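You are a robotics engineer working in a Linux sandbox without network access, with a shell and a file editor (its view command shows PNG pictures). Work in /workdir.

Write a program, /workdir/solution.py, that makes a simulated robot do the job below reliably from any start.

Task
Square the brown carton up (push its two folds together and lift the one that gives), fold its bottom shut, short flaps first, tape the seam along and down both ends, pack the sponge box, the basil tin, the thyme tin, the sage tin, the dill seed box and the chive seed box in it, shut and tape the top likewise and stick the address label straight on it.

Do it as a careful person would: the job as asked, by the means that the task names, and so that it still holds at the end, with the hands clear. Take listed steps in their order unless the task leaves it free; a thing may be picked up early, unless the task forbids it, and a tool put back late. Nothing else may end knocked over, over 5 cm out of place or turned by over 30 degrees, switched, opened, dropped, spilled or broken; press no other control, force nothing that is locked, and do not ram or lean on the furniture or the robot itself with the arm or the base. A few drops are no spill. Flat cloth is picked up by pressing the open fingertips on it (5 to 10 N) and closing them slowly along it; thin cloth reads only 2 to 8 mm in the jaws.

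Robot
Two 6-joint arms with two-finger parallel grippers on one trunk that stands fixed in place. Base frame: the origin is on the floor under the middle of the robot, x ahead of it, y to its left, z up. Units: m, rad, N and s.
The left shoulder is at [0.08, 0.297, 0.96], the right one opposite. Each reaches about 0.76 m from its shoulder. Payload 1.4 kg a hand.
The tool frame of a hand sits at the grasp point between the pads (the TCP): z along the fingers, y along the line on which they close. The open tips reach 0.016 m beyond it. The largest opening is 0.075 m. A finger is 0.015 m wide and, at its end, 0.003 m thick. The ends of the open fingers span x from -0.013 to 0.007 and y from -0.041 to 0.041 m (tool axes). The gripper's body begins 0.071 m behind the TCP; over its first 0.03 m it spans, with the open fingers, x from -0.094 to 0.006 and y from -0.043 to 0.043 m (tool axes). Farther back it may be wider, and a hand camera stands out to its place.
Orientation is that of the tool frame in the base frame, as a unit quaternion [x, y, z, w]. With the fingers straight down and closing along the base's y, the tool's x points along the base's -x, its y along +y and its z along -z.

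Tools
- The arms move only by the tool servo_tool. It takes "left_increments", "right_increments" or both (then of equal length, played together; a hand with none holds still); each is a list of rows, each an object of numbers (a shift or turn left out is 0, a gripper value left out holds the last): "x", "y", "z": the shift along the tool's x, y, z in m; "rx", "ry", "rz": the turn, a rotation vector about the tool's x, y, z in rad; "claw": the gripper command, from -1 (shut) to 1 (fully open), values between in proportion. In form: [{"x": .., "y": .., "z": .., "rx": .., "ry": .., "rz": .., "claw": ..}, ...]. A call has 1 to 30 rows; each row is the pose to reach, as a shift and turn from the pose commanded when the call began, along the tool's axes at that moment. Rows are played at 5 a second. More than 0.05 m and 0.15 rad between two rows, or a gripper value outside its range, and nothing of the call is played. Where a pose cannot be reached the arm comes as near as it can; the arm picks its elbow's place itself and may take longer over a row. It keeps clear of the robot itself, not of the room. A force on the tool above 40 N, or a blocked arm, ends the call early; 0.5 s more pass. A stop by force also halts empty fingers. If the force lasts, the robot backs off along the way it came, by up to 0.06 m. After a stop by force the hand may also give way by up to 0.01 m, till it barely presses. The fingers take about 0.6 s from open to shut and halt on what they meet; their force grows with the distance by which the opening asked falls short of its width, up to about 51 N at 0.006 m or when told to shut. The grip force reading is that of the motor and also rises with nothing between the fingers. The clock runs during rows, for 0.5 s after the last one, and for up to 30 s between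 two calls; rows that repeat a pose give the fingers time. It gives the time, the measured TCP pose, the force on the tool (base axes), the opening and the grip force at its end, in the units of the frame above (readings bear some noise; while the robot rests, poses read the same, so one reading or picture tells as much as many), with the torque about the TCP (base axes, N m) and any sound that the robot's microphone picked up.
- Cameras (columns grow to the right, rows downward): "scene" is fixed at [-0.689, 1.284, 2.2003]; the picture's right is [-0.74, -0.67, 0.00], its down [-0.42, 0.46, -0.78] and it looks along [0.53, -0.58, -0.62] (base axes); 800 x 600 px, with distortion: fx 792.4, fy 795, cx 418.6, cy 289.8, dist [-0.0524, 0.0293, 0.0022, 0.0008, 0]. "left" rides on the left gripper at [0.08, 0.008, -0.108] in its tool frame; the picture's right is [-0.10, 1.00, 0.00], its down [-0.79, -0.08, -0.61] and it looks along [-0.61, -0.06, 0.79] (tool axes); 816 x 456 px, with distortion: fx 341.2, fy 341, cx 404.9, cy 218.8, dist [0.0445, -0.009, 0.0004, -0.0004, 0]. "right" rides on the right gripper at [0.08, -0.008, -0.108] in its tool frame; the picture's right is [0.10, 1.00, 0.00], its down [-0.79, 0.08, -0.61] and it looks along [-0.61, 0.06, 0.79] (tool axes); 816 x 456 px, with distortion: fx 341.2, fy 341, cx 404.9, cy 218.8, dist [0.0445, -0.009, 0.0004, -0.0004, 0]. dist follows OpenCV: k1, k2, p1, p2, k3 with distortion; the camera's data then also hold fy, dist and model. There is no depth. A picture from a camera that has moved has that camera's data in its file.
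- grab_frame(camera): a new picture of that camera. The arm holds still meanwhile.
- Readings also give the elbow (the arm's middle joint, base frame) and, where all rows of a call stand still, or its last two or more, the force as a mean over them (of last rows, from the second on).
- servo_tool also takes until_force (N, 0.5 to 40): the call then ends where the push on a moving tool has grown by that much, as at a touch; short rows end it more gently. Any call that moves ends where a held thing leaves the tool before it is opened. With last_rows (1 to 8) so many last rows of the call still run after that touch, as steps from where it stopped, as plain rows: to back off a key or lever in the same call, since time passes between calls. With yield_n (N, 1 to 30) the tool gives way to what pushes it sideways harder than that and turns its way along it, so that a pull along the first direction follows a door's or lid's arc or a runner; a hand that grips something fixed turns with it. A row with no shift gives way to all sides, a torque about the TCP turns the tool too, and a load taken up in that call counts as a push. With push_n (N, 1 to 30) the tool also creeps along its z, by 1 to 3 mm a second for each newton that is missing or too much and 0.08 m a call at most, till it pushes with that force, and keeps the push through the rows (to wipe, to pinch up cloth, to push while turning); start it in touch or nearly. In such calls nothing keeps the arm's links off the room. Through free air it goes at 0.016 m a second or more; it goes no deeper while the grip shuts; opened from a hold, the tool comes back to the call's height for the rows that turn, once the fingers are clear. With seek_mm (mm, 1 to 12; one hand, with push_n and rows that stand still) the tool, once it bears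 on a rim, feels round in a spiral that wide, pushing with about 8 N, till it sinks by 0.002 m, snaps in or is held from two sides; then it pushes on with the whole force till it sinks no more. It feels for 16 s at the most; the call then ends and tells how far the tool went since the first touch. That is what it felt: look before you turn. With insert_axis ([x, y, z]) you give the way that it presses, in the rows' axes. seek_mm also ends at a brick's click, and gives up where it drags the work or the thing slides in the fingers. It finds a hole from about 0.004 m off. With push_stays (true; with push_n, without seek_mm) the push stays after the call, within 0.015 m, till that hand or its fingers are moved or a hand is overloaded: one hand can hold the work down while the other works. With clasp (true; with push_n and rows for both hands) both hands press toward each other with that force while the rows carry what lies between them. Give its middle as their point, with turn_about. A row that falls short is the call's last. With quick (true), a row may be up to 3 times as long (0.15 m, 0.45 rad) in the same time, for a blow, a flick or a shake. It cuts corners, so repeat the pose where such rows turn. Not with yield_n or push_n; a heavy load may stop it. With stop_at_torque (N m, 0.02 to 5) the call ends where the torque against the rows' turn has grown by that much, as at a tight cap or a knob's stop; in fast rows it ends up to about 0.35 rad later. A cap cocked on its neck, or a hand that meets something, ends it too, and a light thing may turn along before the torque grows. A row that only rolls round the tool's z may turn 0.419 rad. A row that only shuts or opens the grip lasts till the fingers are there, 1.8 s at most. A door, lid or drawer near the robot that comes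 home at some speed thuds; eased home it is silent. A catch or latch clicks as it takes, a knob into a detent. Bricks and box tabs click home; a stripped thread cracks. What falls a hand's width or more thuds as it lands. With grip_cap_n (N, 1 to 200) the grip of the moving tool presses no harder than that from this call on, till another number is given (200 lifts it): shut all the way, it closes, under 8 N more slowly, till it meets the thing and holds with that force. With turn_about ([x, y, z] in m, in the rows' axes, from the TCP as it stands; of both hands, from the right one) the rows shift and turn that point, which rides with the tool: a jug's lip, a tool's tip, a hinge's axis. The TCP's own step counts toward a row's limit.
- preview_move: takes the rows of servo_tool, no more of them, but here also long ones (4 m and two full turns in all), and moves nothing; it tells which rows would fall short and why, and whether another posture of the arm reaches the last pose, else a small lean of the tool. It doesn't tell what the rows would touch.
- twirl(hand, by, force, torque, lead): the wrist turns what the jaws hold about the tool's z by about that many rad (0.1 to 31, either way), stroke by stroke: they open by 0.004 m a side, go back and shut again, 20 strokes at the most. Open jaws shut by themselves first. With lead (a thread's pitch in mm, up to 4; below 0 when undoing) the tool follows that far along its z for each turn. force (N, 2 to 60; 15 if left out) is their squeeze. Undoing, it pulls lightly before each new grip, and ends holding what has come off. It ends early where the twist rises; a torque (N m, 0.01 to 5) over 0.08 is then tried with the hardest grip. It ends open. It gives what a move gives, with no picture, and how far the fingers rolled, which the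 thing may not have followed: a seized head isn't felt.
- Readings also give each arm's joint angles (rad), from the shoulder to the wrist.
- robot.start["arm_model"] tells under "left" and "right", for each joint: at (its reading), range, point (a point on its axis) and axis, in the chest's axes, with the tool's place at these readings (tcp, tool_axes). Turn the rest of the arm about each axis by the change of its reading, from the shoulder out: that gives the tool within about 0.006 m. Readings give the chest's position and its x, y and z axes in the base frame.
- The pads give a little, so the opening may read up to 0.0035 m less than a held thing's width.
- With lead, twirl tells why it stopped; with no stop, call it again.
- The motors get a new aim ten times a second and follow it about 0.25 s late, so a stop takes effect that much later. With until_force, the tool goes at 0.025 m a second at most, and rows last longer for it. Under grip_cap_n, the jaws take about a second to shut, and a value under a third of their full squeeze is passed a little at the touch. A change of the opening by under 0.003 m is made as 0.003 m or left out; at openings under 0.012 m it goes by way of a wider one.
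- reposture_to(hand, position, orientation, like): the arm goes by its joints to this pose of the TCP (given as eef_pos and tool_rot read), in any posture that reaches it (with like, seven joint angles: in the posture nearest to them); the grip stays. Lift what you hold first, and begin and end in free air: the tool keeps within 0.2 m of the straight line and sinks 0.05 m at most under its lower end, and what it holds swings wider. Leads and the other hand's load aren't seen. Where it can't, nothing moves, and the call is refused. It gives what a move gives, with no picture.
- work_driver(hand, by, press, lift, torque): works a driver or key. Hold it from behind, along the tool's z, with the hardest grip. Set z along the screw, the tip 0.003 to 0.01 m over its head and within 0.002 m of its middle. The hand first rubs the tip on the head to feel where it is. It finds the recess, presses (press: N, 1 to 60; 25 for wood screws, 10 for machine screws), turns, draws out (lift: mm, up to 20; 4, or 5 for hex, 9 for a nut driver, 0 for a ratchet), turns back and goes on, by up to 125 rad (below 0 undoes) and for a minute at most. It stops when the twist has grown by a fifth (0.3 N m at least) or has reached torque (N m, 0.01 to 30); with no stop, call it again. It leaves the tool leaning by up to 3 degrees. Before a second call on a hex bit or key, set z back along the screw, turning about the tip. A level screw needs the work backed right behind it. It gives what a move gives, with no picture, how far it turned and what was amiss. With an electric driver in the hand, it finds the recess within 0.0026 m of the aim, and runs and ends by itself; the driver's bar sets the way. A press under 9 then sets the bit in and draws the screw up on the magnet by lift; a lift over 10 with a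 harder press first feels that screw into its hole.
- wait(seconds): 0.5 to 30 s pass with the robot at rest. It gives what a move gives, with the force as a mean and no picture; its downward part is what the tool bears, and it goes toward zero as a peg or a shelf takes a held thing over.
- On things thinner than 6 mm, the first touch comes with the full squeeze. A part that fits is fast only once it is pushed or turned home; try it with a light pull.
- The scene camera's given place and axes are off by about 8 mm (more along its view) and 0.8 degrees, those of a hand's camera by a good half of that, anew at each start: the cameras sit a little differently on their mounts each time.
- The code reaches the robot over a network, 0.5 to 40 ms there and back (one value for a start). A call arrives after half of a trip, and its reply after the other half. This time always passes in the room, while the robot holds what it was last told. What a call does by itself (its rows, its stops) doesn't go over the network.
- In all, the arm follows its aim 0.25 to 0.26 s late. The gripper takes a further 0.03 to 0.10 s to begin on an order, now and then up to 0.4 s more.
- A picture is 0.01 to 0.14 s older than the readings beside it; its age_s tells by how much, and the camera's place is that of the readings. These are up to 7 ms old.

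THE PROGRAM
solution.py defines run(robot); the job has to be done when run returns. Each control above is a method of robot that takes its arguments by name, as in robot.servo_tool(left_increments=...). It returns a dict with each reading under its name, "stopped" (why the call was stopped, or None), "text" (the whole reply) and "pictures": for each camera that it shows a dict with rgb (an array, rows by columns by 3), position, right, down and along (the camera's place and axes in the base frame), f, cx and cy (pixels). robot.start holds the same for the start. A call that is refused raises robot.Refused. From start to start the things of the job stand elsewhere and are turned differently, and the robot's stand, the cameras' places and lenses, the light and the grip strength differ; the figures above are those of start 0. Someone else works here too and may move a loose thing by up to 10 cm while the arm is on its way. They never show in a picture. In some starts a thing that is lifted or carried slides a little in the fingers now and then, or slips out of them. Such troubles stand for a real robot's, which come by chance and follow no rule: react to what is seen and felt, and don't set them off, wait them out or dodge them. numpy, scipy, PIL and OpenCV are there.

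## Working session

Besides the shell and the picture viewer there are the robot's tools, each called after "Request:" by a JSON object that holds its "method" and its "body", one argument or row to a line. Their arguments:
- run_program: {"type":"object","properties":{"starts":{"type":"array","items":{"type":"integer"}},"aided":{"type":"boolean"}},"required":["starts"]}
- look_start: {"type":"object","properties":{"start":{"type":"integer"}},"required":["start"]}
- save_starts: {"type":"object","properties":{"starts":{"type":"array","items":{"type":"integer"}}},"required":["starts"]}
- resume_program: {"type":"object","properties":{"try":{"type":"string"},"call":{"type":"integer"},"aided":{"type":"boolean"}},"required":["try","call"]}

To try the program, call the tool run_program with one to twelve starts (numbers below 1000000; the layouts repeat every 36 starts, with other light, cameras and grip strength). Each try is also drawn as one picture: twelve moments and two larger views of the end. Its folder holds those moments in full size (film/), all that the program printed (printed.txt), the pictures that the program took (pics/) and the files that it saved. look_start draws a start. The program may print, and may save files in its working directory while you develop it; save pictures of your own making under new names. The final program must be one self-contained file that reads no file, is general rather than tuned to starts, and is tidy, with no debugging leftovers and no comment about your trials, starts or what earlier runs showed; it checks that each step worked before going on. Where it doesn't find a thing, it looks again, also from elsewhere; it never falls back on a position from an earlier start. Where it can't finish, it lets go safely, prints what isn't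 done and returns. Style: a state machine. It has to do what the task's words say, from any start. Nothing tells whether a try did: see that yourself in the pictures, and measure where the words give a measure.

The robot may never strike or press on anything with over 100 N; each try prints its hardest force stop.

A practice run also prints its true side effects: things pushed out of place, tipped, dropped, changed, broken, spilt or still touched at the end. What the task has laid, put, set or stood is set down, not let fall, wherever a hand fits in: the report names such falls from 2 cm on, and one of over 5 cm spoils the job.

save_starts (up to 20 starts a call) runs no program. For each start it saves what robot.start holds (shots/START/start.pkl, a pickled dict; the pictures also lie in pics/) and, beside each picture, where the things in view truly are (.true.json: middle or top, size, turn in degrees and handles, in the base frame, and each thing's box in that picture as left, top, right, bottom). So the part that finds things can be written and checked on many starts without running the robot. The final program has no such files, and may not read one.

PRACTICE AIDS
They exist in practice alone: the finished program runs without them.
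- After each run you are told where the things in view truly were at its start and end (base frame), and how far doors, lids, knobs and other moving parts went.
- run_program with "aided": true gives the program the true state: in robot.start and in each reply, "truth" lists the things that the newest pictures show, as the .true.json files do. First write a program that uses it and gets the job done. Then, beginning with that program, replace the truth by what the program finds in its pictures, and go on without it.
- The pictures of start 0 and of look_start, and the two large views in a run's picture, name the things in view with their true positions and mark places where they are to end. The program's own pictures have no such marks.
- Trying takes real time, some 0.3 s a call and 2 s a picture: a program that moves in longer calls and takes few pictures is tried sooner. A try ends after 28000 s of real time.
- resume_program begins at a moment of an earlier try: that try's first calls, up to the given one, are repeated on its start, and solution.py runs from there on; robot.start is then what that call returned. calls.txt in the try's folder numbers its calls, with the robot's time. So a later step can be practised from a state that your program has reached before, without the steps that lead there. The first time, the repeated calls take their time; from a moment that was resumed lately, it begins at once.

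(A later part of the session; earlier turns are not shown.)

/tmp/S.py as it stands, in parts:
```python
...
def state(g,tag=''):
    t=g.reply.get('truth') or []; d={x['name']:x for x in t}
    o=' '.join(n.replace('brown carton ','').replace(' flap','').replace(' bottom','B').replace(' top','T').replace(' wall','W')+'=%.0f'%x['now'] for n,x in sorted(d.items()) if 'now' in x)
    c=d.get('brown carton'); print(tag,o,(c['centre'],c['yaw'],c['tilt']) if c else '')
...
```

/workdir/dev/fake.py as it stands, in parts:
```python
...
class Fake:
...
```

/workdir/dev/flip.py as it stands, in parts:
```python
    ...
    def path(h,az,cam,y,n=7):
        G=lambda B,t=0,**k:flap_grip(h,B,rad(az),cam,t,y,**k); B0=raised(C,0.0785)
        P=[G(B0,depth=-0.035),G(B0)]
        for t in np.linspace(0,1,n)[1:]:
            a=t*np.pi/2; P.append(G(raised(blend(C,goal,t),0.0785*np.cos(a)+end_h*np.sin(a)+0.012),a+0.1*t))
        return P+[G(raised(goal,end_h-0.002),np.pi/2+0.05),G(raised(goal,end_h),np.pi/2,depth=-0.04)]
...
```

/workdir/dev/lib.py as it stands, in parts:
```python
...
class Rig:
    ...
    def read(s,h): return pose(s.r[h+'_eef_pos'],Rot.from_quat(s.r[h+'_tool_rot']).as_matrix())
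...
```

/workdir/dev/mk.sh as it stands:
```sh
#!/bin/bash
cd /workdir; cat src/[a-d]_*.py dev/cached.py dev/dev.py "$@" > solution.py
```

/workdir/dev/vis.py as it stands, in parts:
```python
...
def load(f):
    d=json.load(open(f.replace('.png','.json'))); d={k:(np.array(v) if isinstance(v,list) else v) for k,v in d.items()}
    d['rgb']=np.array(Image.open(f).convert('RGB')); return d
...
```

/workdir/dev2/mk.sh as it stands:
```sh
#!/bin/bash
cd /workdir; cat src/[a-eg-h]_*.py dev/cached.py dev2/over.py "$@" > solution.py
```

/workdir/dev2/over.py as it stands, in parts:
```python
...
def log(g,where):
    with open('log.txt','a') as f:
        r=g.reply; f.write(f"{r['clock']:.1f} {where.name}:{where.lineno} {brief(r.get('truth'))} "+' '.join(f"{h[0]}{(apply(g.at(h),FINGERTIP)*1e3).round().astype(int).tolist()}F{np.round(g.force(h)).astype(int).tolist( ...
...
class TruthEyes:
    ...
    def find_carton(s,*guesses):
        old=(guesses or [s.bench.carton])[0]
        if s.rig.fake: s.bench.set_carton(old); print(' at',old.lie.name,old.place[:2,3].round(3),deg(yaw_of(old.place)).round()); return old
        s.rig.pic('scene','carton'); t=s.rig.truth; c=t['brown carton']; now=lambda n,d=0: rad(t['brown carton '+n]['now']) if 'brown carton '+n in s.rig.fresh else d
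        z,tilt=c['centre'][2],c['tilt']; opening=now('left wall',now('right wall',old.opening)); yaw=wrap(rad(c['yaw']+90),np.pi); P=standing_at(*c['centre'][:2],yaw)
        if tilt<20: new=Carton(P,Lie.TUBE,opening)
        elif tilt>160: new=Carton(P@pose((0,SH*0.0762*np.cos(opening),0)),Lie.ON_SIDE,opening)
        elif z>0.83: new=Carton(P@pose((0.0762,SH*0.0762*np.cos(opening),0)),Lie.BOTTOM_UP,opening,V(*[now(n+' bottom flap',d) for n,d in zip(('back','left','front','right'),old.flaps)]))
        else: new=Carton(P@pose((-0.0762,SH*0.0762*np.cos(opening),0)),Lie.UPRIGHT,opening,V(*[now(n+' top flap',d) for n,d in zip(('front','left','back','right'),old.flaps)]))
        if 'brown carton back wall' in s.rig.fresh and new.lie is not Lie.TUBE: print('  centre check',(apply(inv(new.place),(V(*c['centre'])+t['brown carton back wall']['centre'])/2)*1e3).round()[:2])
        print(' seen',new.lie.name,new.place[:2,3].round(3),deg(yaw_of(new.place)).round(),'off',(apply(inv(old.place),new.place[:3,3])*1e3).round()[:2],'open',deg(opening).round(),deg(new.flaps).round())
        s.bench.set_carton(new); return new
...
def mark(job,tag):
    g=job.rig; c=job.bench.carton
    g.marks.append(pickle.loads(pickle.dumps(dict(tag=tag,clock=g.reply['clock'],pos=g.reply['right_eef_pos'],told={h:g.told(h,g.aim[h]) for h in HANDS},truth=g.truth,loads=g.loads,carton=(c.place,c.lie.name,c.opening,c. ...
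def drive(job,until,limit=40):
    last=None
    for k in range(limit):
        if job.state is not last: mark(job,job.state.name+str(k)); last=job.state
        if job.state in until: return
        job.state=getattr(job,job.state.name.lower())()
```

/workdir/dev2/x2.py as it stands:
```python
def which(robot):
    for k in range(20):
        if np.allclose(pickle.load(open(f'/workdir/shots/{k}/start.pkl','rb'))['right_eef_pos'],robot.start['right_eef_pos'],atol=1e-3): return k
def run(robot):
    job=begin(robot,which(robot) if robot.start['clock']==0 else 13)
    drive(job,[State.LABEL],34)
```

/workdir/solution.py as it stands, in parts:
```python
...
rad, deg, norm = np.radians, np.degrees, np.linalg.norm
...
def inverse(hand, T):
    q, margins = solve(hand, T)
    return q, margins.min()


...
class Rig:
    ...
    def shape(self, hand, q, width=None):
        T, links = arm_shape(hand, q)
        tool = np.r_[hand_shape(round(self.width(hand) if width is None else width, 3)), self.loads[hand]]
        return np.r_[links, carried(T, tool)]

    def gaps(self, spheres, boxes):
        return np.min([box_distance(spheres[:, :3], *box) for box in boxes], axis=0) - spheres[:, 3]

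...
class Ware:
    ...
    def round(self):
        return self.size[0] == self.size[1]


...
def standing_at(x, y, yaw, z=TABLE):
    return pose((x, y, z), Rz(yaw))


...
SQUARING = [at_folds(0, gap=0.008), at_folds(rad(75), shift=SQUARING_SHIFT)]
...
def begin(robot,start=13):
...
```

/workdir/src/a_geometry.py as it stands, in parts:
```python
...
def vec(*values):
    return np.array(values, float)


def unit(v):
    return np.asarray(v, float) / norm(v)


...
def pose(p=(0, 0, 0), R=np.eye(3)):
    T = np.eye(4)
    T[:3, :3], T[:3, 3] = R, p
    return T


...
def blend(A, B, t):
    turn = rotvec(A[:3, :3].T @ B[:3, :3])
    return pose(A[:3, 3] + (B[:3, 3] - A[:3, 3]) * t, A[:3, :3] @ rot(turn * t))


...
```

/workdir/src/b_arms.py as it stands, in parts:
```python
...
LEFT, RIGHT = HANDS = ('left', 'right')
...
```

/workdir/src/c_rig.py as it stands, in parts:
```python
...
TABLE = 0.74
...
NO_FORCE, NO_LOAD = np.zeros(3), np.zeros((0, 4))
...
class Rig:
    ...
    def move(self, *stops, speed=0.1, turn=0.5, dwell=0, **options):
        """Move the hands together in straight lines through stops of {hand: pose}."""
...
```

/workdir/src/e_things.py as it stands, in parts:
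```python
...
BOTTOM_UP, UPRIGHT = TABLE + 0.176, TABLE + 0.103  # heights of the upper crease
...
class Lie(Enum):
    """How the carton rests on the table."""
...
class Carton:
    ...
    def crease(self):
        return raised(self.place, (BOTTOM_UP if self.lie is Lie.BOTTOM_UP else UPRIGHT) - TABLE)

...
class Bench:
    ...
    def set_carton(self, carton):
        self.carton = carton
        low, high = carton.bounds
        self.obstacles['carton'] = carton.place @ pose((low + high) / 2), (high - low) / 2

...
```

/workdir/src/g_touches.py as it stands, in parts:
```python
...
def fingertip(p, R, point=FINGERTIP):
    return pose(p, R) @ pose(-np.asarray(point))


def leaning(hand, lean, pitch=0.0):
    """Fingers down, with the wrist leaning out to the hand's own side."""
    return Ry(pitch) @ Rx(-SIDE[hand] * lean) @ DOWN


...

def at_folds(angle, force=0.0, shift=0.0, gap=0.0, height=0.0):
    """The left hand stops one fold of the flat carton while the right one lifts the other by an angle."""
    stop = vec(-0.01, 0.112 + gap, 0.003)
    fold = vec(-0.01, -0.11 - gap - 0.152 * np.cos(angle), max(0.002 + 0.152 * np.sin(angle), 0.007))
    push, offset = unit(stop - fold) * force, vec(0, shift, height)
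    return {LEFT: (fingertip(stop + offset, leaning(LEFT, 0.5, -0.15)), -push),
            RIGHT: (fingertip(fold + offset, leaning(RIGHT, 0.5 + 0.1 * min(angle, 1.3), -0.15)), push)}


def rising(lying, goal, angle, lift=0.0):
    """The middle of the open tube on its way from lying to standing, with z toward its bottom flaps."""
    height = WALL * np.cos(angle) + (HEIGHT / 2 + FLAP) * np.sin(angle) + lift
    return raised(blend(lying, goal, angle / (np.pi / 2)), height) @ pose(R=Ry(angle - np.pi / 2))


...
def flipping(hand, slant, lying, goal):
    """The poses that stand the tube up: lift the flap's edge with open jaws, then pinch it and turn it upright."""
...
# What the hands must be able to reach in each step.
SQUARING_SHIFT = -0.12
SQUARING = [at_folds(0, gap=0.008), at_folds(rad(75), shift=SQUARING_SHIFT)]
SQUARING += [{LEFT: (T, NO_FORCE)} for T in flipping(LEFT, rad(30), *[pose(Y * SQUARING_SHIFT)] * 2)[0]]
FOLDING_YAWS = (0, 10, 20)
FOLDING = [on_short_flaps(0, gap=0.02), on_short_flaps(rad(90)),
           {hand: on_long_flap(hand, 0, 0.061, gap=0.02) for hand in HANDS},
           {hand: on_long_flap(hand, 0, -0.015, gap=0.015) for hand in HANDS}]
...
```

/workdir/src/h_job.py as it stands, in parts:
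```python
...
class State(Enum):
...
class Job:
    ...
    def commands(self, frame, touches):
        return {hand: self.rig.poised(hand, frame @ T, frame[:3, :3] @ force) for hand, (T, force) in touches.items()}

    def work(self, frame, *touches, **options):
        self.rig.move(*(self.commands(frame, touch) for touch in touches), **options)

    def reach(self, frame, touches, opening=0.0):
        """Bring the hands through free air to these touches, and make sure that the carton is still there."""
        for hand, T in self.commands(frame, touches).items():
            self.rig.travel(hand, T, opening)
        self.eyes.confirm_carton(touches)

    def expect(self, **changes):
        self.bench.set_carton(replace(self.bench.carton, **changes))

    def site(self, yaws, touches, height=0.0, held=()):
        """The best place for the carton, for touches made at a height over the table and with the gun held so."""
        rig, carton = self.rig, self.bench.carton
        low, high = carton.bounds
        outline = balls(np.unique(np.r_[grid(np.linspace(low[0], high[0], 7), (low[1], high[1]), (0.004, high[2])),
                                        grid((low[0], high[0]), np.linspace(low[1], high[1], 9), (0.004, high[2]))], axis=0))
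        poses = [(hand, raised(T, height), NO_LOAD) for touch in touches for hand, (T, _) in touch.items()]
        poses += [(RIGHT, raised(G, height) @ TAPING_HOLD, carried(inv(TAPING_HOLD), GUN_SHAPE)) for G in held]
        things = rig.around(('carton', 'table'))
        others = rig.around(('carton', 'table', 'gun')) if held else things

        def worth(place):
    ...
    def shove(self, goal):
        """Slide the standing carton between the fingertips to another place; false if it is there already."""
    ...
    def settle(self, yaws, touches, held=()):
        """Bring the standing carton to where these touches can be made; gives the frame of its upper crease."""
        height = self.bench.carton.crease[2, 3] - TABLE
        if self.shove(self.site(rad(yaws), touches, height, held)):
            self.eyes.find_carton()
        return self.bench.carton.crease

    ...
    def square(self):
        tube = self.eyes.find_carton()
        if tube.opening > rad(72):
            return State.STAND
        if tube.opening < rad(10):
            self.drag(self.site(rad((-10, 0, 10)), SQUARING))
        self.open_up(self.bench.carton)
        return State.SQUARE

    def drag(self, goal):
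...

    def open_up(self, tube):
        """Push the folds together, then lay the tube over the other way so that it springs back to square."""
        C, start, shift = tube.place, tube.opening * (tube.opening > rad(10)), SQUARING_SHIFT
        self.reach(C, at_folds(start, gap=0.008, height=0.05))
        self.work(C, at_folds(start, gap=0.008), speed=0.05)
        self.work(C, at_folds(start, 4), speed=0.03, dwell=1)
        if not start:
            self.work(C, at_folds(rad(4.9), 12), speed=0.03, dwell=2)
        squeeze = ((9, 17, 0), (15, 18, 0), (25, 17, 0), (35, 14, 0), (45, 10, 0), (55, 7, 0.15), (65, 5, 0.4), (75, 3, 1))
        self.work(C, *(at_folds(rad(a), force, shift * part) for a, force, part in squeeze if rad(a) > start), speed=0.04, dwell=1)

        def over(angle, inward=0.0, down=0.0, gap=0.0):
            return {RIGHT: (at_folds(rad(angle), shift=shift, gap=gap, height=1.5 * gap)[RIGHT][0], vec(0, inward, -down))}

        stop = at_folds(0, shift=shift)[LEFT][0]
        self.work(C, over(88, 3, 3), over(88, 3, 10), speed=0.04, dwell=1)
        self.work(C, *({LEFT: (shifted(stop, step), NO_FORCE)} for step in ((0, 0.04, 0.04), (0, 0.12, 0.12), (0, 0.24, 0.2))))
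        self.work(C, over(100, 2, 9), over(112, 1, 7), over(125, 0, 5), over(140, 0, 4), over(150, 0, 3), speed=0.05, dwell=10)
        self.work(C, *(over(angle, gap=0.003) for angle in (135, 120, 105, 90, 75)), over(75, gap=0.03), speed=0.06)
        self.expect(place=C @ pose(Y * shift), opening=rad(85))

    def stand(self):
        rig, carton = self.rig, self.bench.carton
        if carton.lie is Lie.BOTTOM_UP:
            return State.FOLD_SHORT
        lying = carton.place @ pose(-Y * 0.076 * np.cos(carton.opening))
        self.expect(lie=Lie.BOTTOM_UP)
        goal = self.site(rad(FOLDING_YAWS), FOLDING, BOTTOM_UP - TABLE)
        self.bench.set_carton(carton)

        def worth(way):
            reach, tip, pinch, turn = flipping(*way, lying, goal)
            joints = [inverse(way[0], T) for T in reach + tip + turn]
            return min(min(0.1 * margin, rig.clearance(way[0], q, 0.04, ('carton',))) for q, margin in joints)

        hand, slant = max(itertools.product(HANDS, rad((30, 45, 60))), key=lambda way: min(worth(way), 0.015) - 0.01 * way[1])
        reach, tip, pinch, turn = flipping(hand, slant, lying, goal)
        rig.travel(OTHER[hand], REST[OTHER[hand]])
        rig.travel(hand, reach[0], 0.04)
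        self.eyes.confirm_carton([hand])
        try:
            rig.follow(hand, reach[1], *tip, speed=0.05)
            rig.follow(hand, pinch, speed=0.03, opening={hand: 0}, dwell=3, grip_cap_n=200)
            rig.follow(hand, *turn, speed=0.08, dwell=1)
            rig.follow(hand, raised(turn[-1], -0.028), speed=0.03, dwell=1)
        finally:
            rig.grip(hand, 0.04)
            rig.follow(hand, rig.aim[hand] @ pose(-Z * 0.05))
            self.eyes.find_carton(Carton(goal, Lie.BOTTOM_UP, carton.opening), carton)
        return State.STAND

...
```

```bash
cd /workdir; cat > /tmp/t1.py <<'P'
import sys; sys.path.insert(0,'/workdir'); sys.path.insert(0,'/workdir/dev')
from solution import *; import fake
r=fake.Fake('13','0'); job=begin(r,13); rig=job.rig
print({k:(v[0][:3,3].round(3)) for k,v in rig.obstacles.items()})
for x,y,yaw in [(0.38,0.048,-10),(0.41,0.048,-10),(0.44,0.048,-10),(0.41,0.06,0),(0.41,0.06,10),(0.38,0.06,10),(0.44,0.06,10)]:
    P=standing_at(x,y,rad(yaw)); out=[]
    for touch in SQUARING:
        for h,(T,_) in touch.items():
            q,m=inverse(h,P@T); sp=rig.shape(h,q,0.0); d={n:rig.gaps(sp,[b]).min() for n,b in rig.obstacles.items() if not n.startswith(('carton','table'))}; n=min(d,key=d.get)
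            out.append(f"{h[0]} m{m:.2f} {n[:8]} {d[n]*1e3:.0f}")
    print(x,y,yaw,out)
P
python /tmp/t1.py
```

```text
{'table': array([0.7 , 0.  , 0.44]), 'stand': array([0.   , 0.   , 0.868]), 'column': array([0. , 0. , 0.5]), 'mast': array([-0.04,  0.  ,  1.3 ]), 'poster': array([0.748, 0.14 , 0.82 ]), 'board': array([ 0.407, -0.38 ,  0.744]), 'feeder': array([ 0.415, -0.449,  0.788]), 'wall': array([ 0.5 , -0.78,  1.2 ]), 'gun roll': array([ 0.447, -0.3  ,  0.778]), 'gun nose': array([ 0.517, -0.347,  0.778]), 'gun handle': array([ 0.327, -0.329,  0.778]), 'tray': array([0.423, 0.359, 0.744]), 'sponge box': array([0.458, 0.271, 0.77 ]), 'basil tin': array([0.385, 0.453, 0.765]), 'thyme tin': array([0.373, 0.366, 0.765]), 'sage tin': array([0.361, 0.279, 0.765]), 'dill seed box': array([0.482, 0.442, 0.761]), 'chive seed box': array([0.471, 0.36 , 0.761]), 'carton': array([ 0.41 , -0.001,  0.746])}
0.38 0.048 -10 ['l m1.03 sponge b 8', 'r m0.60 gun roll 2', 'l m1.10 stand 81', 'r m0.81 stand 78', 'l m0.34 stand 9', 'l m0.36 stand 7']
0.41 0.048 -10 ['l m1.03 sponge b 3', 'r m0.73 gun roll -11', 'l m1.09 stand 77', 'r m0.86 gun roll 92', 'l m0.35 stand 21', 'l m0.40 stand 25']
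0.44 0.048 -10 ['l m0.97 sponge b 1', 'r m0.87 gun roll -17', 'l m1.09 stand 72', 'r m0.85 gun roll 87', 'l m0.37 stand 32', 'l m0.45 stand 50']
0.41 0.06 0 ['l m1.04 sponge b 3', 'r m1.04 gun roll -13', 'l m1.14 stand 80', 'r m0.69 gun roll 88', 'l m0.52 stand 27', 'l m0.53 stand 37']
0.41 0.06 10 ['l m0.84 sponge b 7', 'r m0.92 gun roll -16', 'l m1.07 stand 83', 'r m0.43 stand 84', 'l m0.70 stand 37', 'l m0.73 stand 41']
0.38 0.06 10 ['l m0.70 sage tin 9', 'r m1.00 gun roll -16', 'l m0.93 stand 86', 'r m0.50 gun roll 88', 'l m0.63 stand 16', 'l m0.70 stand 31']
0.44 0.06 10 ['l m0.98 sponge b 3', 'r m0.82 gun roll -16', 'l m1.20 stand 78', 'r m0.34 stand 76', 'l m0.77 stand 57', 'l m0.77 stand 58']
```

```bash
cd /workdir; python - <<'P'
s=open('src/g_touches.py').read()
s=s.replace("""SQUARING_SHIFT = -0.12
SQUARING = [at_folds(0, gap=0.008), at_folds(rad(75), shift=SQUARING_SHIFT)]
SQUARING += [{LEFT: (T, NO_FORCE)} for T in flipping(LEFT, rad(30), *[pose(Y * SQUARING_SHIFT)] * 2)[0]]
""","""SQUARING = [at_folds(0, gap=0.008), at_folds(rad(45))]
SQUARED = [at_folds(rad(75)), *({LEFT: (T, NO_FORCE)} for T in flipping(LEFT, rad(30), pose(), pose())[0])]
""")
s=s.replace("def at_folds(angle, force=0.0, shift=0.0, gap=0.0, height=0.0):","def at_folds(angle, force=0.0, gap=0.0, height=0.0):").replace("push, offset = unit(stop - fold) * force, vec(0, shift, height)","push, offset = unit(stop - fold) * force, Z * height")
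open('src/g_touches.py','w').write(s)
s=open('src/h_job.py').read()
a=s.index("    def open_up"); b=s.index("    def stand(self)")
s=s[:a]+'''    def open_up(self, tube):
        """Push the folds together, then lay the tube over the other way so that it springs back to square."""
        C, start = tube.place, tube.opening * (tube.opening > rad(10))
        goal = self.site(replace(tube, place=C @ pose(-0.12 * Y), opening=rad(150)), (-10, 0, 10), SQUARED)
        self.reach(C, at_folds(start, gap=0.008, height=0.05))
        self.work(C, at_folds(start, gap=0.008), speed=0.05)
        self.work(C, at_folds(start, 4), speed=0.03, dwell=1)
        if not start:
            self.work(C, at_folds(rad(4.9), 12), speed=0.03, dwell=2)
        squeeze = ((9, 17, 0), (15, 18, 0), (25, 17, 0), (35, 14, 0), (45, 10, 0), (55, 7, 0.15), (65, 5, 0.4), (75, 3, 1))
        self.rig.move(*(self.commands(blend(C, goal, part), at_folds(rad(angle), force))
                        for angle, force, part in squeeze if rad(angle) > start), speed=0.04, dwell=1)

        def over(angle, inward=0.0, down=0.0, gap=0.0):
            return {RIGHT: (at_folds(rad(angle), gap=gap, height=1.5 * gap)[RIGHT][0], vec(0, inward, -down))}

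        self.work(goal, over(88, 3, 3), over(88, 3, 10), speed=0.04, dwell=1)
        self.work(goal, *({LEFT: at_folds(0, gap=gap, height=height)[LEFT]} for gap, height in ((0.04, 0.04), (0.12, 0.12), (0.24, 0.2))))
        self.work(goal, over(100, 2, 9), over(112, 1, 7), over(125, 0, 5), over(140, 0, 4), over(150, 0, 3), speed=0.05, dwell=10)
        self.work(goal, *(over(angle, gap=0.003) for angle in (135, 120, 105, 90, 75)), over(75, gap=0.03), speed=0.06)
        self.expect(place=goal, opening=rad(85))

'''+s[b:]
s=s.replace('''    def site(self, yaws, touches, height=0.0, held=()):
        """The best place for the carton, for touches made at a height over the table and with the gun held so."""
        rig, carton = self.rig, self.bench.carton
''','''    def site(self, carton, yaws, touches, held=()):
        """The best place for a carton, turned by one of the yaws, for these touches and with the gun held so."""
        rig, yaws = self.rig, rad(yaws)
        height = 0 if carton.lie is Lie.TUBE else carton.crease[2, 3] - TABLE
''')
s=s.replace('''        height = self.bench.carton.crease[2, 3] - TABLE
        if self.shove(self.site(rad(yaws), touches, height, held)):''','''        if self.shove(self.site(self.bench.carton, yaws, touches, held)):''')
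s=s.replace("self.drag(self.site(rad((-10, 0, 10)), SQUARING))","self.drag(self.site(tube, (-10, 0, 10), SQUARING))")
s=s.replace('''        self.expect(lie=Lie.BOTTOM_UP)
        goal = self.site(rad(FOLDING_YAWS), FOLDING, BOTTOM_UP - TABLE)
        self.bench.set_carton(carton)
''','''        goal = self.site(replace(carton, lie=Lie.BOTTOM_UP), FOLDING_YAWS, FOLDING)
''')
open('src/h_job.py','w').write(s)
P
dev2/mk.sh dev2/x2.py; python dev/fake.py 13 0 2>&1 | head -14;  python dev/fake.py 12 0 2>&1 | head -14
```

```text
MARK SQUARE0 0
 at TUBE [0.397 0.074] 10.0
 at TUBE [0.368 0.048] -10.0
 at TUBE [ 0.398 -0.072] 0.0
MARK STAND2 44.6
 at BOTTOM_UP [ 0.35 -0.06] 0.0
MARK FOLD_SHORT4 68.2
 at BOTTOM_UP [ 0.35 -0.06] 0.0
MARK FOLD_LONG6 82.8
 at BOTTOM_UP [ 0.35 -0.06] 0.0
MARK TAPE8 114.8
 at BOTTOM_UP [ 0.38 -0.06] 45.0
 at BOTTOM_UP [ 0.38 -0.06] 45.0
MARK TURN10 251.9
MARK SQUARE0 0
 at TUBE [0.445 0.09 ] 20.0
 at TUBE [0.41  0.072] -10.0
 at TUBE [ 0.389 -0.046] -10.0
MARK STAND2 44.5
 at BOTTOM_UP [ 0.35  -0.048] 0.0
MARK FOLD_SHORT4 68.1
 at BOTTOM_UP [ 0.35  -0.048] 0.0
MARK FOLD_LONG6 81.9
 at BOTTOM_UP [ 0.35  -0.048] 0.0
MARK TAPE8 112.1
 at BOTTOM_UP [ 0.398 -0.048] 45.0
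 at BOTTOM_UP [ 0.398 -0.048] 45.0
MARK TURN10 245.8
```

Request:
{"method": "run_program", "body": {
  "starts": [13,12],
  "aided": true
}}

```text
start 13: the program ran to its end; ended at 720 s after 306 calls; force stops 0; side effects: none; picture: runs/070_start13/film.png
truly, at the start (base frame, m): brown carton middle [0.397, 0.074, 0.742], turned -80.0 degrees; sponge box middle [0.458, 0.271, 0.77], turned 175.0 degrees; brown carton inside top [0.353, 0.067, 0.818], turned -80.0 degrees; basil tin middle [0.385, 0.453, 0.765], turned 164.0 degrees; thyme tin middle [0.373, 0.366, 0.765], turned 172.0 degrees; sage tin middle [0.361, 0.279, 0.765], turned -180.0 degrees; dill seed box middle [0.482, 0.442, 0.761], turned 169.0 degrees; chive seed box middle [0.471, 0.36, 0.761], turned 172.0 degrees; address label middle [0.402, -0.449, 0.824], turned -90.0 degrees; brown carton front bottom flap middle [0.309, 0.059, 0.742], turned to 0.0 degrees (shut 90.0, open 0.0); brown carton left bottom flap middle [0.307, 0.094, 0.748], turned to 0.0 degrees (shut 90.0, open 0.0); brown carton back bottom flap middle [0.334, -0.089, 0.751], turned to 0.0 degrees (shut 90.0, open 0.0); goods board middle [0.423, 0.359, 0.744], turned 172.0 degrees; brown carton left wall middle [0.391, 0.109, 0.748], turned to 2.0 degrees (shut 90.0, open 0.0); brown carton back wall middle [0.422, -0.074, 0.751], turned to 178.0 degrees (shut 90.0, open 0.0); brown carton left top flap middle [0.474, 0.123, 0.748], turned to 0.0 degrees (shut 90.0, open 0.0)
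truly, at the end (base frame, m): brown carton middle [0.377, 0.058, 0.742], turned -94.0 degrees; sponge box middle [0.458, 0.271, 0.77], turned 175.0 degrees; brown carton inside top [0.332, 0.061, 0.818], turned -94.0 degrees; basil tin middle [0.385, 0.453, 0.765], turned 164.0 degrees; thyme tin middle [0.373, 0.366, 0.765], turned 172.0 degrees; sage tin middle [0.361, 0.279, 0.765], turned -180.0 degrees; dill seed box middle [0.482, 0.442, 0.761], turned 169.0 degrees; chive seed box middle [0.471, 0.36, 0.761], turned 172.0 degrees; address label middle [0.402, -0.449, 0.824], turned -90.0 degrees; green tape gun middle [0.407, -0.313, 0.778], turned 0.0 degrees; label feeder middle [0.428, -0.449, 0.786], turned -90.0 degrees; tape board middle [0.407, -0.381, 0.744], turned -90.0 degrees; brown carton left top flap middle [0.464, 0.087, 0.748], turned to 0.0 degrees (shut 90.0, open 0.0); brown carton left wall middle [0.379, 0.093, 0.748], turned to 2.0 degrees (shut 90.0, open 0.0); brown carton front top flap middle [0.465, 0.052, 0.742], turned to 0.0 degrees (shut 90.0, open 0.0); brown carton left bottom flap middle [0.294, 0.099, 0.748], turned to 0.0 degrees (shut 90.0, open 0.0)
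truly, parts that move: brown carton front bottom flap turns from 90 (shut) to 0 (open) degrees: 0 at the start, 0 to 0.1 on the way, 0.1 at the end; brown carton left bottom flap turns from 90 (shut) to 0 (open) degrees: 0 at the start, 0 to 0 on the way, 0 at the end; brown carton back bottom flap turns from 90 (shut) to 0 (open) degrees: 0 at the start, 0 to 0 on the way, 0 at the end; brown carton left wall turns from 90 (shut) to 0 (open) degrees: 2 at the start, 2 to 2 on the way, 2 at the end; brown carton back wall turns from 90 (shut) to 0 (open) degrees: 178 at the start, 178 to 178 on the way, 178 at the end; brown carton left top flap turns from 90 (shut) to 0 (open) degrees: 0 at the start, 0 to 0 on the way, 0 at the end; brown carton front top flap turns from 90 (shut) to 0 (open) degrees: 0 at the start, 0 to 0 on the way, 0 at the end; brown carton back top flap turns from 90 (shut) to 0 (open) degrees: 0 at the start, 0 to 0 on the way, 0 at the end
MARK SQUARE0 0.0
 seen TUBE [0.397 0.074] 10.0 off [-0.  0.] open 2.0 [0. 0. 0. 0.]
 seen TUBE [0.375 0.055] -3.0 off [6. 8.] open 2.0 [0. 0. 0. 0.]
 seen TUBE [0.377 0.058] -4.0 off [-21. 118.] open 85.0 [0. 0. 0. 0.]
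MARK STAND2 45.6
 seen TUBE [0.377 0.058] -4.0 off [-3. -1.] open 2.0 [0. 0. 0. 0.]
 seen TUBE [0.377 0.058] -4.0 off [-3. -1.] open 2.0 [0. 0. 0. 0.]
 seen TUBE [0.377 0.058] -4.0 off [-3. -1.] open 2.0 [0. 0. 0. 0.]
 seen TUBE [0.377 0.058] -4.0 off [-3. -1.] open 2.0 [0. 0. 0. 0.]
 seen TUBE [0.377 0.058] -4.0 off [-3. -1.] open 2.0 [0. 0. 0. 0.]
 seen TUBE [0.377 0.058] -4.0 off [-3. -1.] open 2.0 [0. 0. 0. 0.]
 seen TUBE [0.377 0.058] -4.0 off [-3. -1.] open 2.0 [0. 0. 0. 0.]
 seen TUBE [0.377 0.058] -4.0 off [-3. -1.] open 2.0 [0. 0. 0. 0.]
 seen TUBE [0.377 0.058] -4.0 off [-3. -1.] open 2.0 [0. 0. 0. 0.]
 seen TUBE [0.377 0.058] -4.0 off [-3. -1.] open 2.0 [0. 0. 0. 0.]
 seen TUBE [0.377 0.058] -4.0 off [-3. -1.] open 2.0 [0. 0. 0. 0.]
 seen TUBE [0.377 0.058] -4.0 off [-3. -1.] open 2.0 [0. 0. 0. 0.]
 seen TUBE [0.377 0.058] -4.0 off [-3. -1.] open 2.0 [0. 0. 0. 0.]
 seen TUBE [0.377 0.058] -4.0 off [-3. -1.] open 2.0 [0. 0. 0. 0.]
 seen TUBE [0.377 0.058] -4.0 off [-3. -1.] open 2.0 [0. 0. 0. 0.]
 seen TUBE [0.377 0.058] -4.0 off [-3. -1.] open 2.0 [0. 0. 0. 0.]
 seen TUBE [0.377 0.058] -4.0 off [-3. -1.] open 2.0 [0. 0. 0. 0.]
 seen TUBE [0.377 0.058] -4.0 off [-3. -1.] open 2.0 [0. 0. 0. 0.]
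 seen TUBE [0.377 0.058] -4.0 off [-3. -1.] open 2.0 [0. 0. 0. 0.]
 seen TUBE [0.377 0.058] -4.0 off [-3. -1.] open 2.0 [0. 0. 0. 0.]
 seen TUBE [0.377 0.058] -4.0 off [-3. -1.] open 2.0 [0. 0. 0. 0.]
 seen TUBE [0.377 0.058] -4.0 off [-3. -1.] open 2.0 [0. 0. 0. 0.]
 seen TUBE [0.377 0.058] -4.0 off [-3. -1.] open 2.0 [0. 0. 0. 0.]
 seen TUBE [0.377 0.058] -4.0 off [-3. -1.] open 2.0 [0. 0. 0. 0.]
 seen TUBE [0.377 0.058] -4.0 off [-3. -1.] open 2.0 [0. 0. 0. 0.]
 seen TUBE [0.377 0.058] -4.0 off [-3. -1.] open 2.0 [0. 0. 0. 0.]
 seen TUBE [0.377 0.058] -4.0 off [-3. -1.] open 2.0 [0. 0. 0. 0.]
 seen TUBE [0.377 0.058] -4.0 off [-3. -1.] open 2.0 [0. 0. 0. 0.]
 seen TUBE [0.377 0.058] -4.0 off [-3. -1.] open 2.0 [0. 0. 0. 0.]
 seen TUBE [0.377 0.058] -4.0 off [-3. -1.] open 2.0 [0. 0. 0. 0.]
 seen TUBE [0.377 0.058] -4.0 off [-3. -1.] open 2.0 [0. 0. 0. 0.]
 seen TUBE [0.377 0.058] -4.0 off [-3. -1.] open 2.0 [0. 0. 0. 0.]

start 12: the program ran to its end; ended at 1099 s after 395 calls; force stops 0; side effects: none; picture: runs/070_start12/film.png
truly, at the start (base frame, m): brown carton middle [0.445, 0.09, 0.742], turned -70.0 degrees; sponge box middle [0.6, 0.418, 0.77], turned -86.0 degrees; brown carton inside top [0.404, 0.074, 0.818], turned -70.0 degrees; basil tin middle [0.432, 0.317, 0.765], turned -96.0 degrees; thyme tin middle [0.52, 0.319, 0.765], turned -88.0 degrees; sage tin middle [0.608, 0.321, 0.765], turned -81.0 degrees; dill seed box middle [0.428, 0.414, 0.761], turned -91.0 degrees; chive seed box middle [0.51, 0.416, 0.761], turned -89.0 degrees; address label middle [0.416, -0.467, 0.824], turned -103.0 degrees; brown carton front bottom flap middle [0.362, 0.059, 0.742], turned to 0.0 degrees (shut 90.0, open 0.0); brown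 carton left bottom flap middle [0.354, 0.093, 0.748], turned to 0.0 degrees (shut 90.0, open 0.0); brown carton back bottom flap middle [0.414, -0.082, 0.751], turned to 0.0 degrees (shut 90.0, open 0.0); brown carton left wall middle [0.433, 0.123, 0.748], turned to 2.0 degrees (shut 90.0, open 0.0); goods board middle [0.519, 0.369, 0.744], turned -88.0 degrees; brown carton back wall middle [0.498, -0.051, 0.751], turned to 178.0 degrees (shut 90.0, open 0.0); brown carton left top flap middle [0.513, 0.152, 0.748], turned to 0.0 degrees (shut 90.0, open 0.0)
truly, at the end (base frame, m): brown carton middle [0.421, 0.052, 0.742], turned -102.0 degrees; sponge box middle [0.6, 0.418, 0.77], turned -86.0 degrees; brown carton inside top [0.378, 0.061, 0.818], turned -102.0 degrees; basil tin middle [0.432, 0.317, 0.765], turned -96.0 degrees; thyme tin middle [0.52, 0.319, 0.765], turned -88.0 degrees; sage tin middle [0.608, 0.321, 0.765], turned -81.0 degrees; dill seed box middle [0.428, 0.414, 0.761], turned -91.0 degrees; chive seed box middle [0.51, 0.416, 0.761], turned -89.0 degrees; address label middle [0.416, -0.467, 0.824], turned -103.0 degrees; green tape gun middle [0.452, -0.335, 0.778], turned -13.0 degrees; label feeder middle [0.442, -0.473, 0.786], turned -103.0 degrees; tape board middle [0.437, -0.402, 0.744], turned -103.0 degrees; brown carton left wall middle [0.429, 0.086, 0.748], turned to 2.0 degrees (shut 90.0, open 0.0); brown carton left top flap middle [0.512, 0.068, 0.748], turned to 0.0 degrees (shut 90.0, open 0.0); brown carton front top flap middle [0.508, 0.033, 0.742], turned to 0.0 degrees (shut 90.0, open 0.0); brown carton left bottom flap middle [0.346, 0.104, 0.748], turned to 0.0 degrees (shut 90.0, open 0.0)
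truly, parts that move: brown carton front bottom flap turns from 90 (shut) to 0 (open) degrees: 0 at the start, 0 to 0.1 on the way, 0.1 at the end; brown carton left bottom flap turns from 90 (shut) to 0 (open) degrees: 0 at the start, 0 to 0 on the way, 0 at the end; brown carton back bottom flap turns from 90 (shut) to 0 (open) degrees: 0 at the start, 0 to 0 on the way, 0 at the end; brown carton left wall turns from 90 (shut) to 0 (open) degrees: 2 at the start, 2 to 2 on the way, 2 at the end; brown carton back wall turns from 90 (shut) to 0 (open) degrees: 178 at the start, 178 to 178 on the way, 178 at the end; brown carton left top flap turns from 90 (shut) to 0 (open) degrees: 0 at the start, 0 to 0 on the way, 0 at the end; brown carton front top flap turns from 90 (shut) to 0 (open) degrees: 0 at the start, 0 to 0 on the way, 0 at the end; brown carton back top flap turns from 90 (shut) to 0 (open) degrees: -0.2 at the start, -0.6 to -0.2 on the way, -0.5 at the end
.]
 seen TUBE [0.418 0.078] -6.0 off [7. 7.] open 2.0 [0. 0. 0. 0.]
 seen TUBE [0.419 0.081] -7.0 off [  1. 123.] open 2.0 [0. 0. 0. 0.]
 seen TUBE [0.417 0.078] -8.0 off [6. 7.] open 2.0 [0. 0. 0. 0.]
 seen TUBE [0.418 0.08 ] -7.0 off [  1. 122.] open 2.0 [0. 0. 0. 0.]
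 seen TUBE [0.417 0.078] -8.0 off [6. 7.] open 2.0 [0. 0. 0. 0.]
 seen TUBE [0.418 0.08 ] -8.0 off [  1. 122.] open 2.0 [0. 0. 0. 0.]
 seen TUBE [0.417 0.079] -9.0 off [6. 8.] open 2.0 [0. 0. 0. 0.]
 seen TUBE [0.419 0.084] -9.0 off [  1. 125.] open 2.0 [0. 0. 0. 0.]
 seen TUBE [0.417 0.08 ] -10.0 off [6. 9.] open 2.0 [0. 0. 0. 0.]
 seen TUBE [0.417 0.082] -10.0 off [ -0. 122.] open 2.0 [0. 0. 0. 0.]
 seen TUBE [0.417 0.076] -9.0 off [  1. 114.] open 2.0 [0. 0. 0. 0.]
 seen TUBE [0.417 0.076] -9.0 off [  0. 120.] open 2.0 [0. 0. 0. 0.]
 seen TUBE [0.418 0.08 ] -10.0 off [  0. 124.] open 2.0 [0. 0. 0. 0.]
 seen TUBE [0.417 0.072] -9.0 off [  0. 112.] open 2.0 [0. 0. 0. 0.]
 seen TUBE [0.417 0.072] -10.0 off [  0. 120.] open 2.0 [0. 0. 0. 0.]
 seen TUBE [0.418 0.07 ] -10.0 off [  1. 118.] open 2.0 [0. 0. 0. 0.]
 seen TUBE [0.418 0.07 ] -10.0 off [  0. 120.] open 2.0 [0. 0. 0. 0.]
 seen TUBE [0.418 0.071] -10.0 off [ -0. 121.] open 2.0 [0. 0. 0. 0.]
 seen TUBE [0.419 0.075] -10.0 off [  0. 124.] open 2.0 [0. 0. 0. 0.]
 seen TUBE [0.42  0.073] -10.0 off [  1. 118.] open 2.0 [0. 0. 0. 0.]
 seen TUBE [0.42  0.074] -10.0 off [ -0. 121.] open 2.0 [0. 0. 0. 0.]
 seen TUBE [0.422 0.076] -11.0 off [  2. 122.] open 2.0 [0. 0. 0. 0.]
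 seen TUBE [0.421 0.073] -11.0 off [ -0. 117.] open 2.0 [0. 0. 0. 0.]
 seen TUBE [0.422 0.072] -11.0 off [  1. 119.] open 2.0 [0. 0. 0. 0.]
 seen TUBE [0.423 0.076] -11.0 off [  0. 124.] open 2.0 [0. 0. 0. 0.]
 seen TUBE [0.421 0.067] -11.0 off [ -0. 111.] open 2.0 [0. 0. 0. 0.]
 seen TUBE [0.423 0.068] -12.0 off [  2. 121.] open 2.0 [0. 0. 0. 0.]
 seen TUBE [0.421 0.056] -12.0 off [  1. 108.] open 2.0 [0. 0. 0. 0.]
 seen TUBE [0.421 0.053] -12.0 off [  1. 117.] open 2.0 [0. 0. 0. 0.]
 seen TUBE [0.421 0.052] -12.0 off [  0. 119.] open 85.0 [0. 0. 0. 0.]
MARK STAND28 961.7
 seen TUBE [0.421 0.052] -12.0 off [12.  2.] open 2.0 [0. 0. 0. 0.]
 seen TUBE [0.421 0.052] -12.0 off [12.  2.] open 2.0 [0. 0. 0. 0.]
 seen TUBE [0.421 0.052] -12.0 off [12.  2.] open 2.0 [0. 0. 0. 0.]
 seen TUBE [0.421 0.052] -12.0 off [12.  2.] open 2.0 [0. 0. 0. 0.]
 seen TUBE [0.421 0.052] -12.0 off [12.  2.] open 2.0 [0. 0. 0. 0.]
 seen TUBE [0.421 0.052] -12.0 off [12.  2.] open 2.0 [0. 0. 0. 0.]
```

```bash
cd /workdir; ls -la --time-style=full-iso runs/070_start13 runs/070_start12 | grep -E "film.png|solution.py|calls|shot01"; cut -c1-250 runs/070_start13/log.txt | sed 's/|label[^l]*l\[/l[/; s/ [a-z][BT]-\?0//g' | head -16; echo; cut -c1-250 runs/070_start12/log.txt | sed 's/|label[^l]*l\[/l[/; s/ [a-z][BT]-\?0//g' | head -16; cat dev/sq.py | cut -c1-260
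```

```text
-rw-r--r--  1 agent agent    8974 1970-01-01 00:00:00.000000000 +0000 calls.txt
-rw-r--r--  1 agent agent 1344442 1970-01-01 00:00:00.000000000 +0000 film.png
-rw-r--r--  1 agent agent 1443559 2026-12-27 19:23:17.518705576 +0000 shot01.pkl
-rw-r--r--  1 agent agent   71097 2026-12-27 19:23:15.753218426 +0000 solution.py
-rw-r--r--  1 agent agent    6888 1970-01-01 00:00:00.000000000 +0000 calls.txt
-rw-r--r--  1 agent agent 1328492 1970-01-01 00:00:00.000000000 +0000 film.png
-rw-r--r--  1 agent agent 1443559 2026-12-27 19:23:17.040506599 +0000 shot01.pkl
-rw-r--r--  1 agent agent   71097 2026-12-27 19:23:15.270921725 +0000 solution.py
3.0 drag:1029 bW178 lW2 |carton [0.397, 0.074, 0.742] -80 0 l[383, 104, 788]F[-1, 1, 2]w0 r[275, 5, 947]F[0, 0, 0]w75
5.1 drag:1029 bW178 lW2 |carton [0.397, 0.074, 0.742] -80 0 l[383, 104, 788]F[-2, 1, 1]w0 r[419, -106, 790]F[-1, 0, 3]w0
7.1 drag:1030 bW178 lW2 |carton [0.397, 0.074, 0.742] -80 0 l[381, 106, 747]F[-2, 1, 7]w0 r[417, -109, 749]F[-3, -2, 10]w0
11.1 drag:1031 bW178 lW2 |carton [0.376, 0.057, 0.742] -93 0 l[366, 88, 747]F[-2, 5, 11]w0 r[343, -127, 751]F[6, -2, 8]w0
12.2 drag:1034 bW178 lW2 |carton [0.375, 0.055, 0.742] -93 0 l[364, 82, 788]F[-1, 0, -1]w0 r[327, -128, 789]F[1, 0, -2]w0
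14.1 open_up:1041 bW178 lW2 |carton [0.375, 0.055, 0.742] -93 0 l[371, 177, 791]F[3, 0, -1]w0 r[327, -127, 789]F[1, 0, -3]w0
15.7 open_up:1041 bW178 lW2 |carton [0.375, 0.055, 0.742] -93 0 |gun [0.407, -0.313, 0.778] 0 0 l[371, 177, 791]F[3, 1, -1]w0 r[350, -215, 796]F[0, 0, 2]w0
17.3 open_up:1042 bW178 lW2 |carton [0.375, 0.055, 0.742] -93 0 |gun [0.407, -0.313, 0.778] 0 0 l[369, 174, 745]F[-2, 1, 3]w0 r[350, -213, 748]F[0, -1, 2]w0
18.9 open_up:1043 bW178 lW2 |carton [0.375, 0.063, 0.742] -94 0 |gun [0.407, -0.313, 0.778] 0 0 l[371, 157, 749]F[-3, 0, 2]w0 r[350, -197, 750]F[-1, -1, -1]w0
20.9 open_up:1045 bW178 lW2 |carton [0.376, 0.064, 0.742] -94 0 l[367, 136, 763]F[1, 1, 0]w0 r[353, -173, 772]F[-3, 1, 2]w0
27.5 open_up:1047 bW178 lW2 |carton [0.377, 0.058, 0.742] -94 0 l[390, 41, 751]F[-3, 2, 3]w0 r[388, -206, 891]F[-4, 2, -1]w0
29.7 open_up:1053 bW178 lW2 |carton [0.377, 0.058, 0.742] -94 0 l[390, 41, 751]F[-2, 3, 3]w0 r[387, -184, 884]F[-2, 0, 0]w0
33.6 open_up:1054 bW178 |carton [0.377, 0.058, 0.742] -94 0 |gun [0.407, -0.313, 0.778] 0 0 l[386, 293, 943]F[-3, -1, -2]w0 r[387, -184, 884]F[-1, 1, -1]w0
40.0 open_up:1055 bW178 lW2 |carton [0.377, 0.058, 0.742] -94 0 l[386, 293, 943]F[-2, 0, 0]w0 r[387, -45, 814]F[0, -1, 2]w0
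45.6 open_up:1056 bW178 |carton [0.377, 0.058, 0.742] -94 0 |gun [0.407, -0.313, 0.778] 0 0 l[386, 293, 943]F[-1, -1, -1]w0 r[387, -240, 932]F[-1, 0, -3]w0
48.5 stand:1073 lW2 |carton [0.377, 0.058, 0.742] -94 0 |gun [0.407, -0.313, 0.778] 0 0 l[386, 293, 943]F[-1, 0, 0]w0 r[331, -330, 962]F[-4, 0, -2]w0

2.7 drag:1029 bW178 lW2 |carton [0.445, 0.09, 0.742] -70 0 l[426, 117, 791]F[-3, 1, 2]w0 r[272, -8, 974]F[-1, -1, 0]w75
5.3 drag:1029 bW178 lW2 |carton [0.445, 0.09, 0.742] -70 0 l[426, 117, 791]F[-1, 1, 2]w0 r[499, -83, 790]F[-9, -3, 2]w0
7.2 drag:1030 bT-1 bW178 lW2 |carton [0.446, 0.09, 0.742] -70 0 l[422, 121, 747]F[1, 0, 6]w0 r[498, -86, 748]F[-4, 0, 7]w0
11.8 drag:1031 bW178 lW2 |carton [0.424, 0.077, 0.742] -92 0 l[411, 110, 747]F[2, 1, 7]w0 r[388, -104, 750]F[6, -2, 8]w0
12.9 drag:1034 bW178 lW2 |carton [0.423, 0.076, 0.742] -92 0 l[405, 105, 789]F[-3, 1, -1]w0 r[370, -106, 788]F[0, 0, -3]w0
14.5 open_up:1041 bT-1 bW178 lW2 |carton [0.423, 0.076, 0.742] -92 0 l[418, 197, 793]F[2, 0, -1]w0 r[370, -106, 789]F[2, 1, -2]w0
16.0 open_up:1041 bW178 lW2 |carton [0.423, 0.076, 0.742] -92 0 |gun [0.452, -0.335, 0.778] -13 0 l[418, 197, 793]F[1, 0, -1]w0 r[405, -194, 798]F[-4, 0, 1]w0
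17.6 open_up:1042 bW178 lW2 |carton [0.423, 0.076, 0.742] -92 0 |gun [0.452, -0.335, 0.778] -13 0 l[419, 197, 744]F[-1, 1, 2]w0 r[405, -192, 748]F[-4, 0, 1]w0
19.1 open_up:1043 bW178 lW2 |carton [0.424, 0.081, 0.742] -93 0 l[416, 179, 748]F[3, 1, -1]w0 r[404, -175, 752]F[1, 0, -1]w0
21.0 open_up:1045 bW178 lW2 |carton [0.424, 0.081, 0.742] -93 0 l[412, 156, 761]F[1, 0, -1]w0 r[403, -155, 773]F[4, 0, -2]w0
27.6 open_up:1047 bW178 lW2 |carton [0.424, 0.081, 0.742] -93 0 l[415, 59, 752]F[-4, 2, 2]w0 r[404, -188, 889]F[1, 1, 0]w0
29.8 open_up:1053 bW178 lW2 |carton [0.424, 0.081, 0.742] -93 0 l[416, 58, 752]F[-3, 0, 1]w0 r[403, -167, 883]F[-4, -1, -2]w0
33.7 open_up:1054 bT-1 bW178 lW2 |carton [0.424, 0.081, 0.742] -93 0 |gun [0.452, -0.335, 0.778] -13 0 l[420, 309, 942]F[-5, -2, -2]w0 r[404, -167, 883]F[-2, 1, 0]w0
40.1 open_up:1055 bT-1 bW178 lW2 |carton [0.424, 0.081, 0.742] -93 0 l[420, 309, 943]F[-3, -2, -1]w0 r[407, -28, 813]F[0, -1, 2]w0
45.6 open_up:1056 bT-1 bW178 lW2 |carton [0.424, 0.081, 0.742] -93 0 |gun [0.452, -0.335, 0.778] -13 0 l[420, 309, 943]F[-2, -1, 0]w0 r[403, -223, 932]F[2, 1, -2]w0
48.0 drag:1029 bW178 lW2 |carton [0.424, 0.081, 0.742] -93 0 l[414, 110, 792]F[-2, 1, 1]w0 r[403, -223, 932]F[2, 0, -1]w0
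RL=Ry(-0.15)@DOWN
def square0(g):
    C=carton_frame(g)
    def fold(y,z,F,t,h): return loaded(h,tip(C,(-0.01,y,z),Rx(t)@RL),C[:3,:3]@V(*F))
    R=lambda y,z,f=0,t=0.5:fold(y,z,(0,f,0),t,'right')
    L=lambda y,z,f=0,t=0.5:fold(y,z,(0,-f,0),-t,'left')
    g.go(left=L(0.14,0.1),right=R(-0.275,0.1,0,0),joint=True,claw=-1)
    g.go(left=L(0.14,0.003),right=R(-0.275,0.004,0,0),v=0.08)
    g.go(right=R(-0.245,0.004,1,0),v=0.03); g.go(right=R(-0.255,0.004,0,0.4),v=0.03)
    C=carton_frame(g)
    zl,zr=0.002,0.007
    g.go(left=L(0.117,zl),right=R(-0.267,zr),v=0.03,dwell=1)
    g.go(left=L(0.112,zl,4),right=R(-0.262,zr,4),v=0.03,dwell=1)
    g.go(left=L(0.112,zl,12),right=R(-0.262,zr+0.008,12),v=0.03,dwell=2)
    def arc(a,f):
        a=rad(a); s=0; c=V(0,-0.11-0.152*np.cos(a),0.002+0.152*np.sin(a)); d=unit(V(0,0.112,0.002)-c)
        return fold(0.112+s,zl,-d*f,-0.5,'left'),fold(c[1]+s,c[2],d*f,0.5+0.1*a,'right')
    P=[arc(a,f) for a,f in ((9,17),(15,18),(25,17),(35,14),(45,10),(55,7),(65,5),(75,3))]
    g.go(left=[p[0] for p in P],right=[p[1] for p in P],v=0.04,dwell=2)
    g.mem['C']=C; state(g); mark(g,'75')
```

```bash
cd /workdir; python - <<'P'
s=open('src/g_touches.py').read()
a=s.index("def at_folds"); b=s.index("def rising")
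s=s[:a]+'''def at_folds(angle, force=0.0, gap=0.0, height=0.0):
    """The left hand stops one fold of the flat carton while the right one lifts the other by an angle."""
    stop = vec(-0.01, 0.112 + gap, 0.003)
    fold = vec(-0.01, -0.11 - gap - 0.152 * np.cos(angle), max(0.152 * np.sin(angle), 0.003))
    push, seat = unit(stop - fold) * force, -2 * Z * (height == 0)
    return {LEFT: (fingertip(stop + Z * height, leaning(LEFT, 0.5, -0.15)), seat - push),
            RIGHT: (fingertip(fold + Z * height, leaning(RIGHT, 0.5 + 0.1 * min(angle, 1.3), -0.15)), push + seat * (angle == 0))}


'''+s[b:]
open('src/g_touches.py','w').write(s)
s=open('src/h_job.py').read()
s=s.replace('''        self.work(C, at_folds(start, gap=0.008), speed=0.05)
        self.work(C, at_folds(start, 4), speed=0.03, dwell=1)
''','''        self.work(C, at_folds(start, gap=0.008), speed=0.05)
        self.work(C, at_folds(start, gap=-0.003), speed=0.02, dwell=1)
        self.work(C, at_folds(start, 5), speed=0.03, dwell=1)
''')
open('src/h_job.py','w').write(s)
s=open('dev2/over.py').read()
a=s.index("def drive")
s=s[:a]+'''def drive(job,until,repeats=2):
    last=None; n=0
    for k in range(99):
        if job.state is not last: mark(job,job.state.name+str(k)); last=job.state; n=0
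        n+=1
        if job.state in until or n>repeats+{State.PACK:6,State.TURN:2}.get(job.state,1): return
        job.state=getattr(job,job.state.name.lower())()
def which(robot):
    if robot.start['clock']>0: return int(open('/workdir/dev2/start').read())
    for k in range(20):
        if np.allclose(pickle.load(open(f'/workdir/shots/{k}/start.pkl','rb'))['right_eef_pos'],robot.start['right_eef_pos'],atol=1e-3): return k
'''
s=s.replace("opening=now('left wall',now('right wall',old.opening))","opening=now('left wall',now('right wall',np.pi-now('back wall',np.pi-old.opening)))")
open('dev2/over.py','w').write(s)
P
echo 13 > dev2/start
cat > dev2/x2.py <<'P'
def run(robot):
    drive(begin(robot,which(robot)),[State.LABEL],1)
P
cat > dev2/lg.sh <<'P'
#!/bin/bash
# dev2/lg.sh RUNDIRPREFIX [from] [to] : compact log
cat /workdir/runs/$1*/log.txt | awk -v a=${2:-0} -v b=${3:-1e9} '$1>=a && $1<=b' | sed 's/|label \[[^]]*\] -\?[0-9]* [0-9]* //; s/ [a-z][BT]-\?[01]\b//g; s/, /,/g; s/|carton /|c/; s/|gun /|g/' | cut -c1-230
P
chmod +x dev2/lg.sh; dev2/mk.sh dev2/x2.py; python dev/fake.py 13 0 2>&1 | grep -v "^ at" | head -30
```

```text
MARK SQUARE0 0
MARK STAND2 45.7
MARK FOLD_SHORT4 69.3
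MARK FOLD_LONG6 83.9
MARK TAPE8 115.9
MARK TURN10 253.0
MARK PACK13 304.9
MARK FOLD_SHORT20 485.7
MARK FOLD_LONG22 500.3
MARK TAPE24 533.5
MARK RETURN_GUN26 646.8
MARK LABEL28 665.8
clock 665.7999999999998 cpu 17.164414167404175
```

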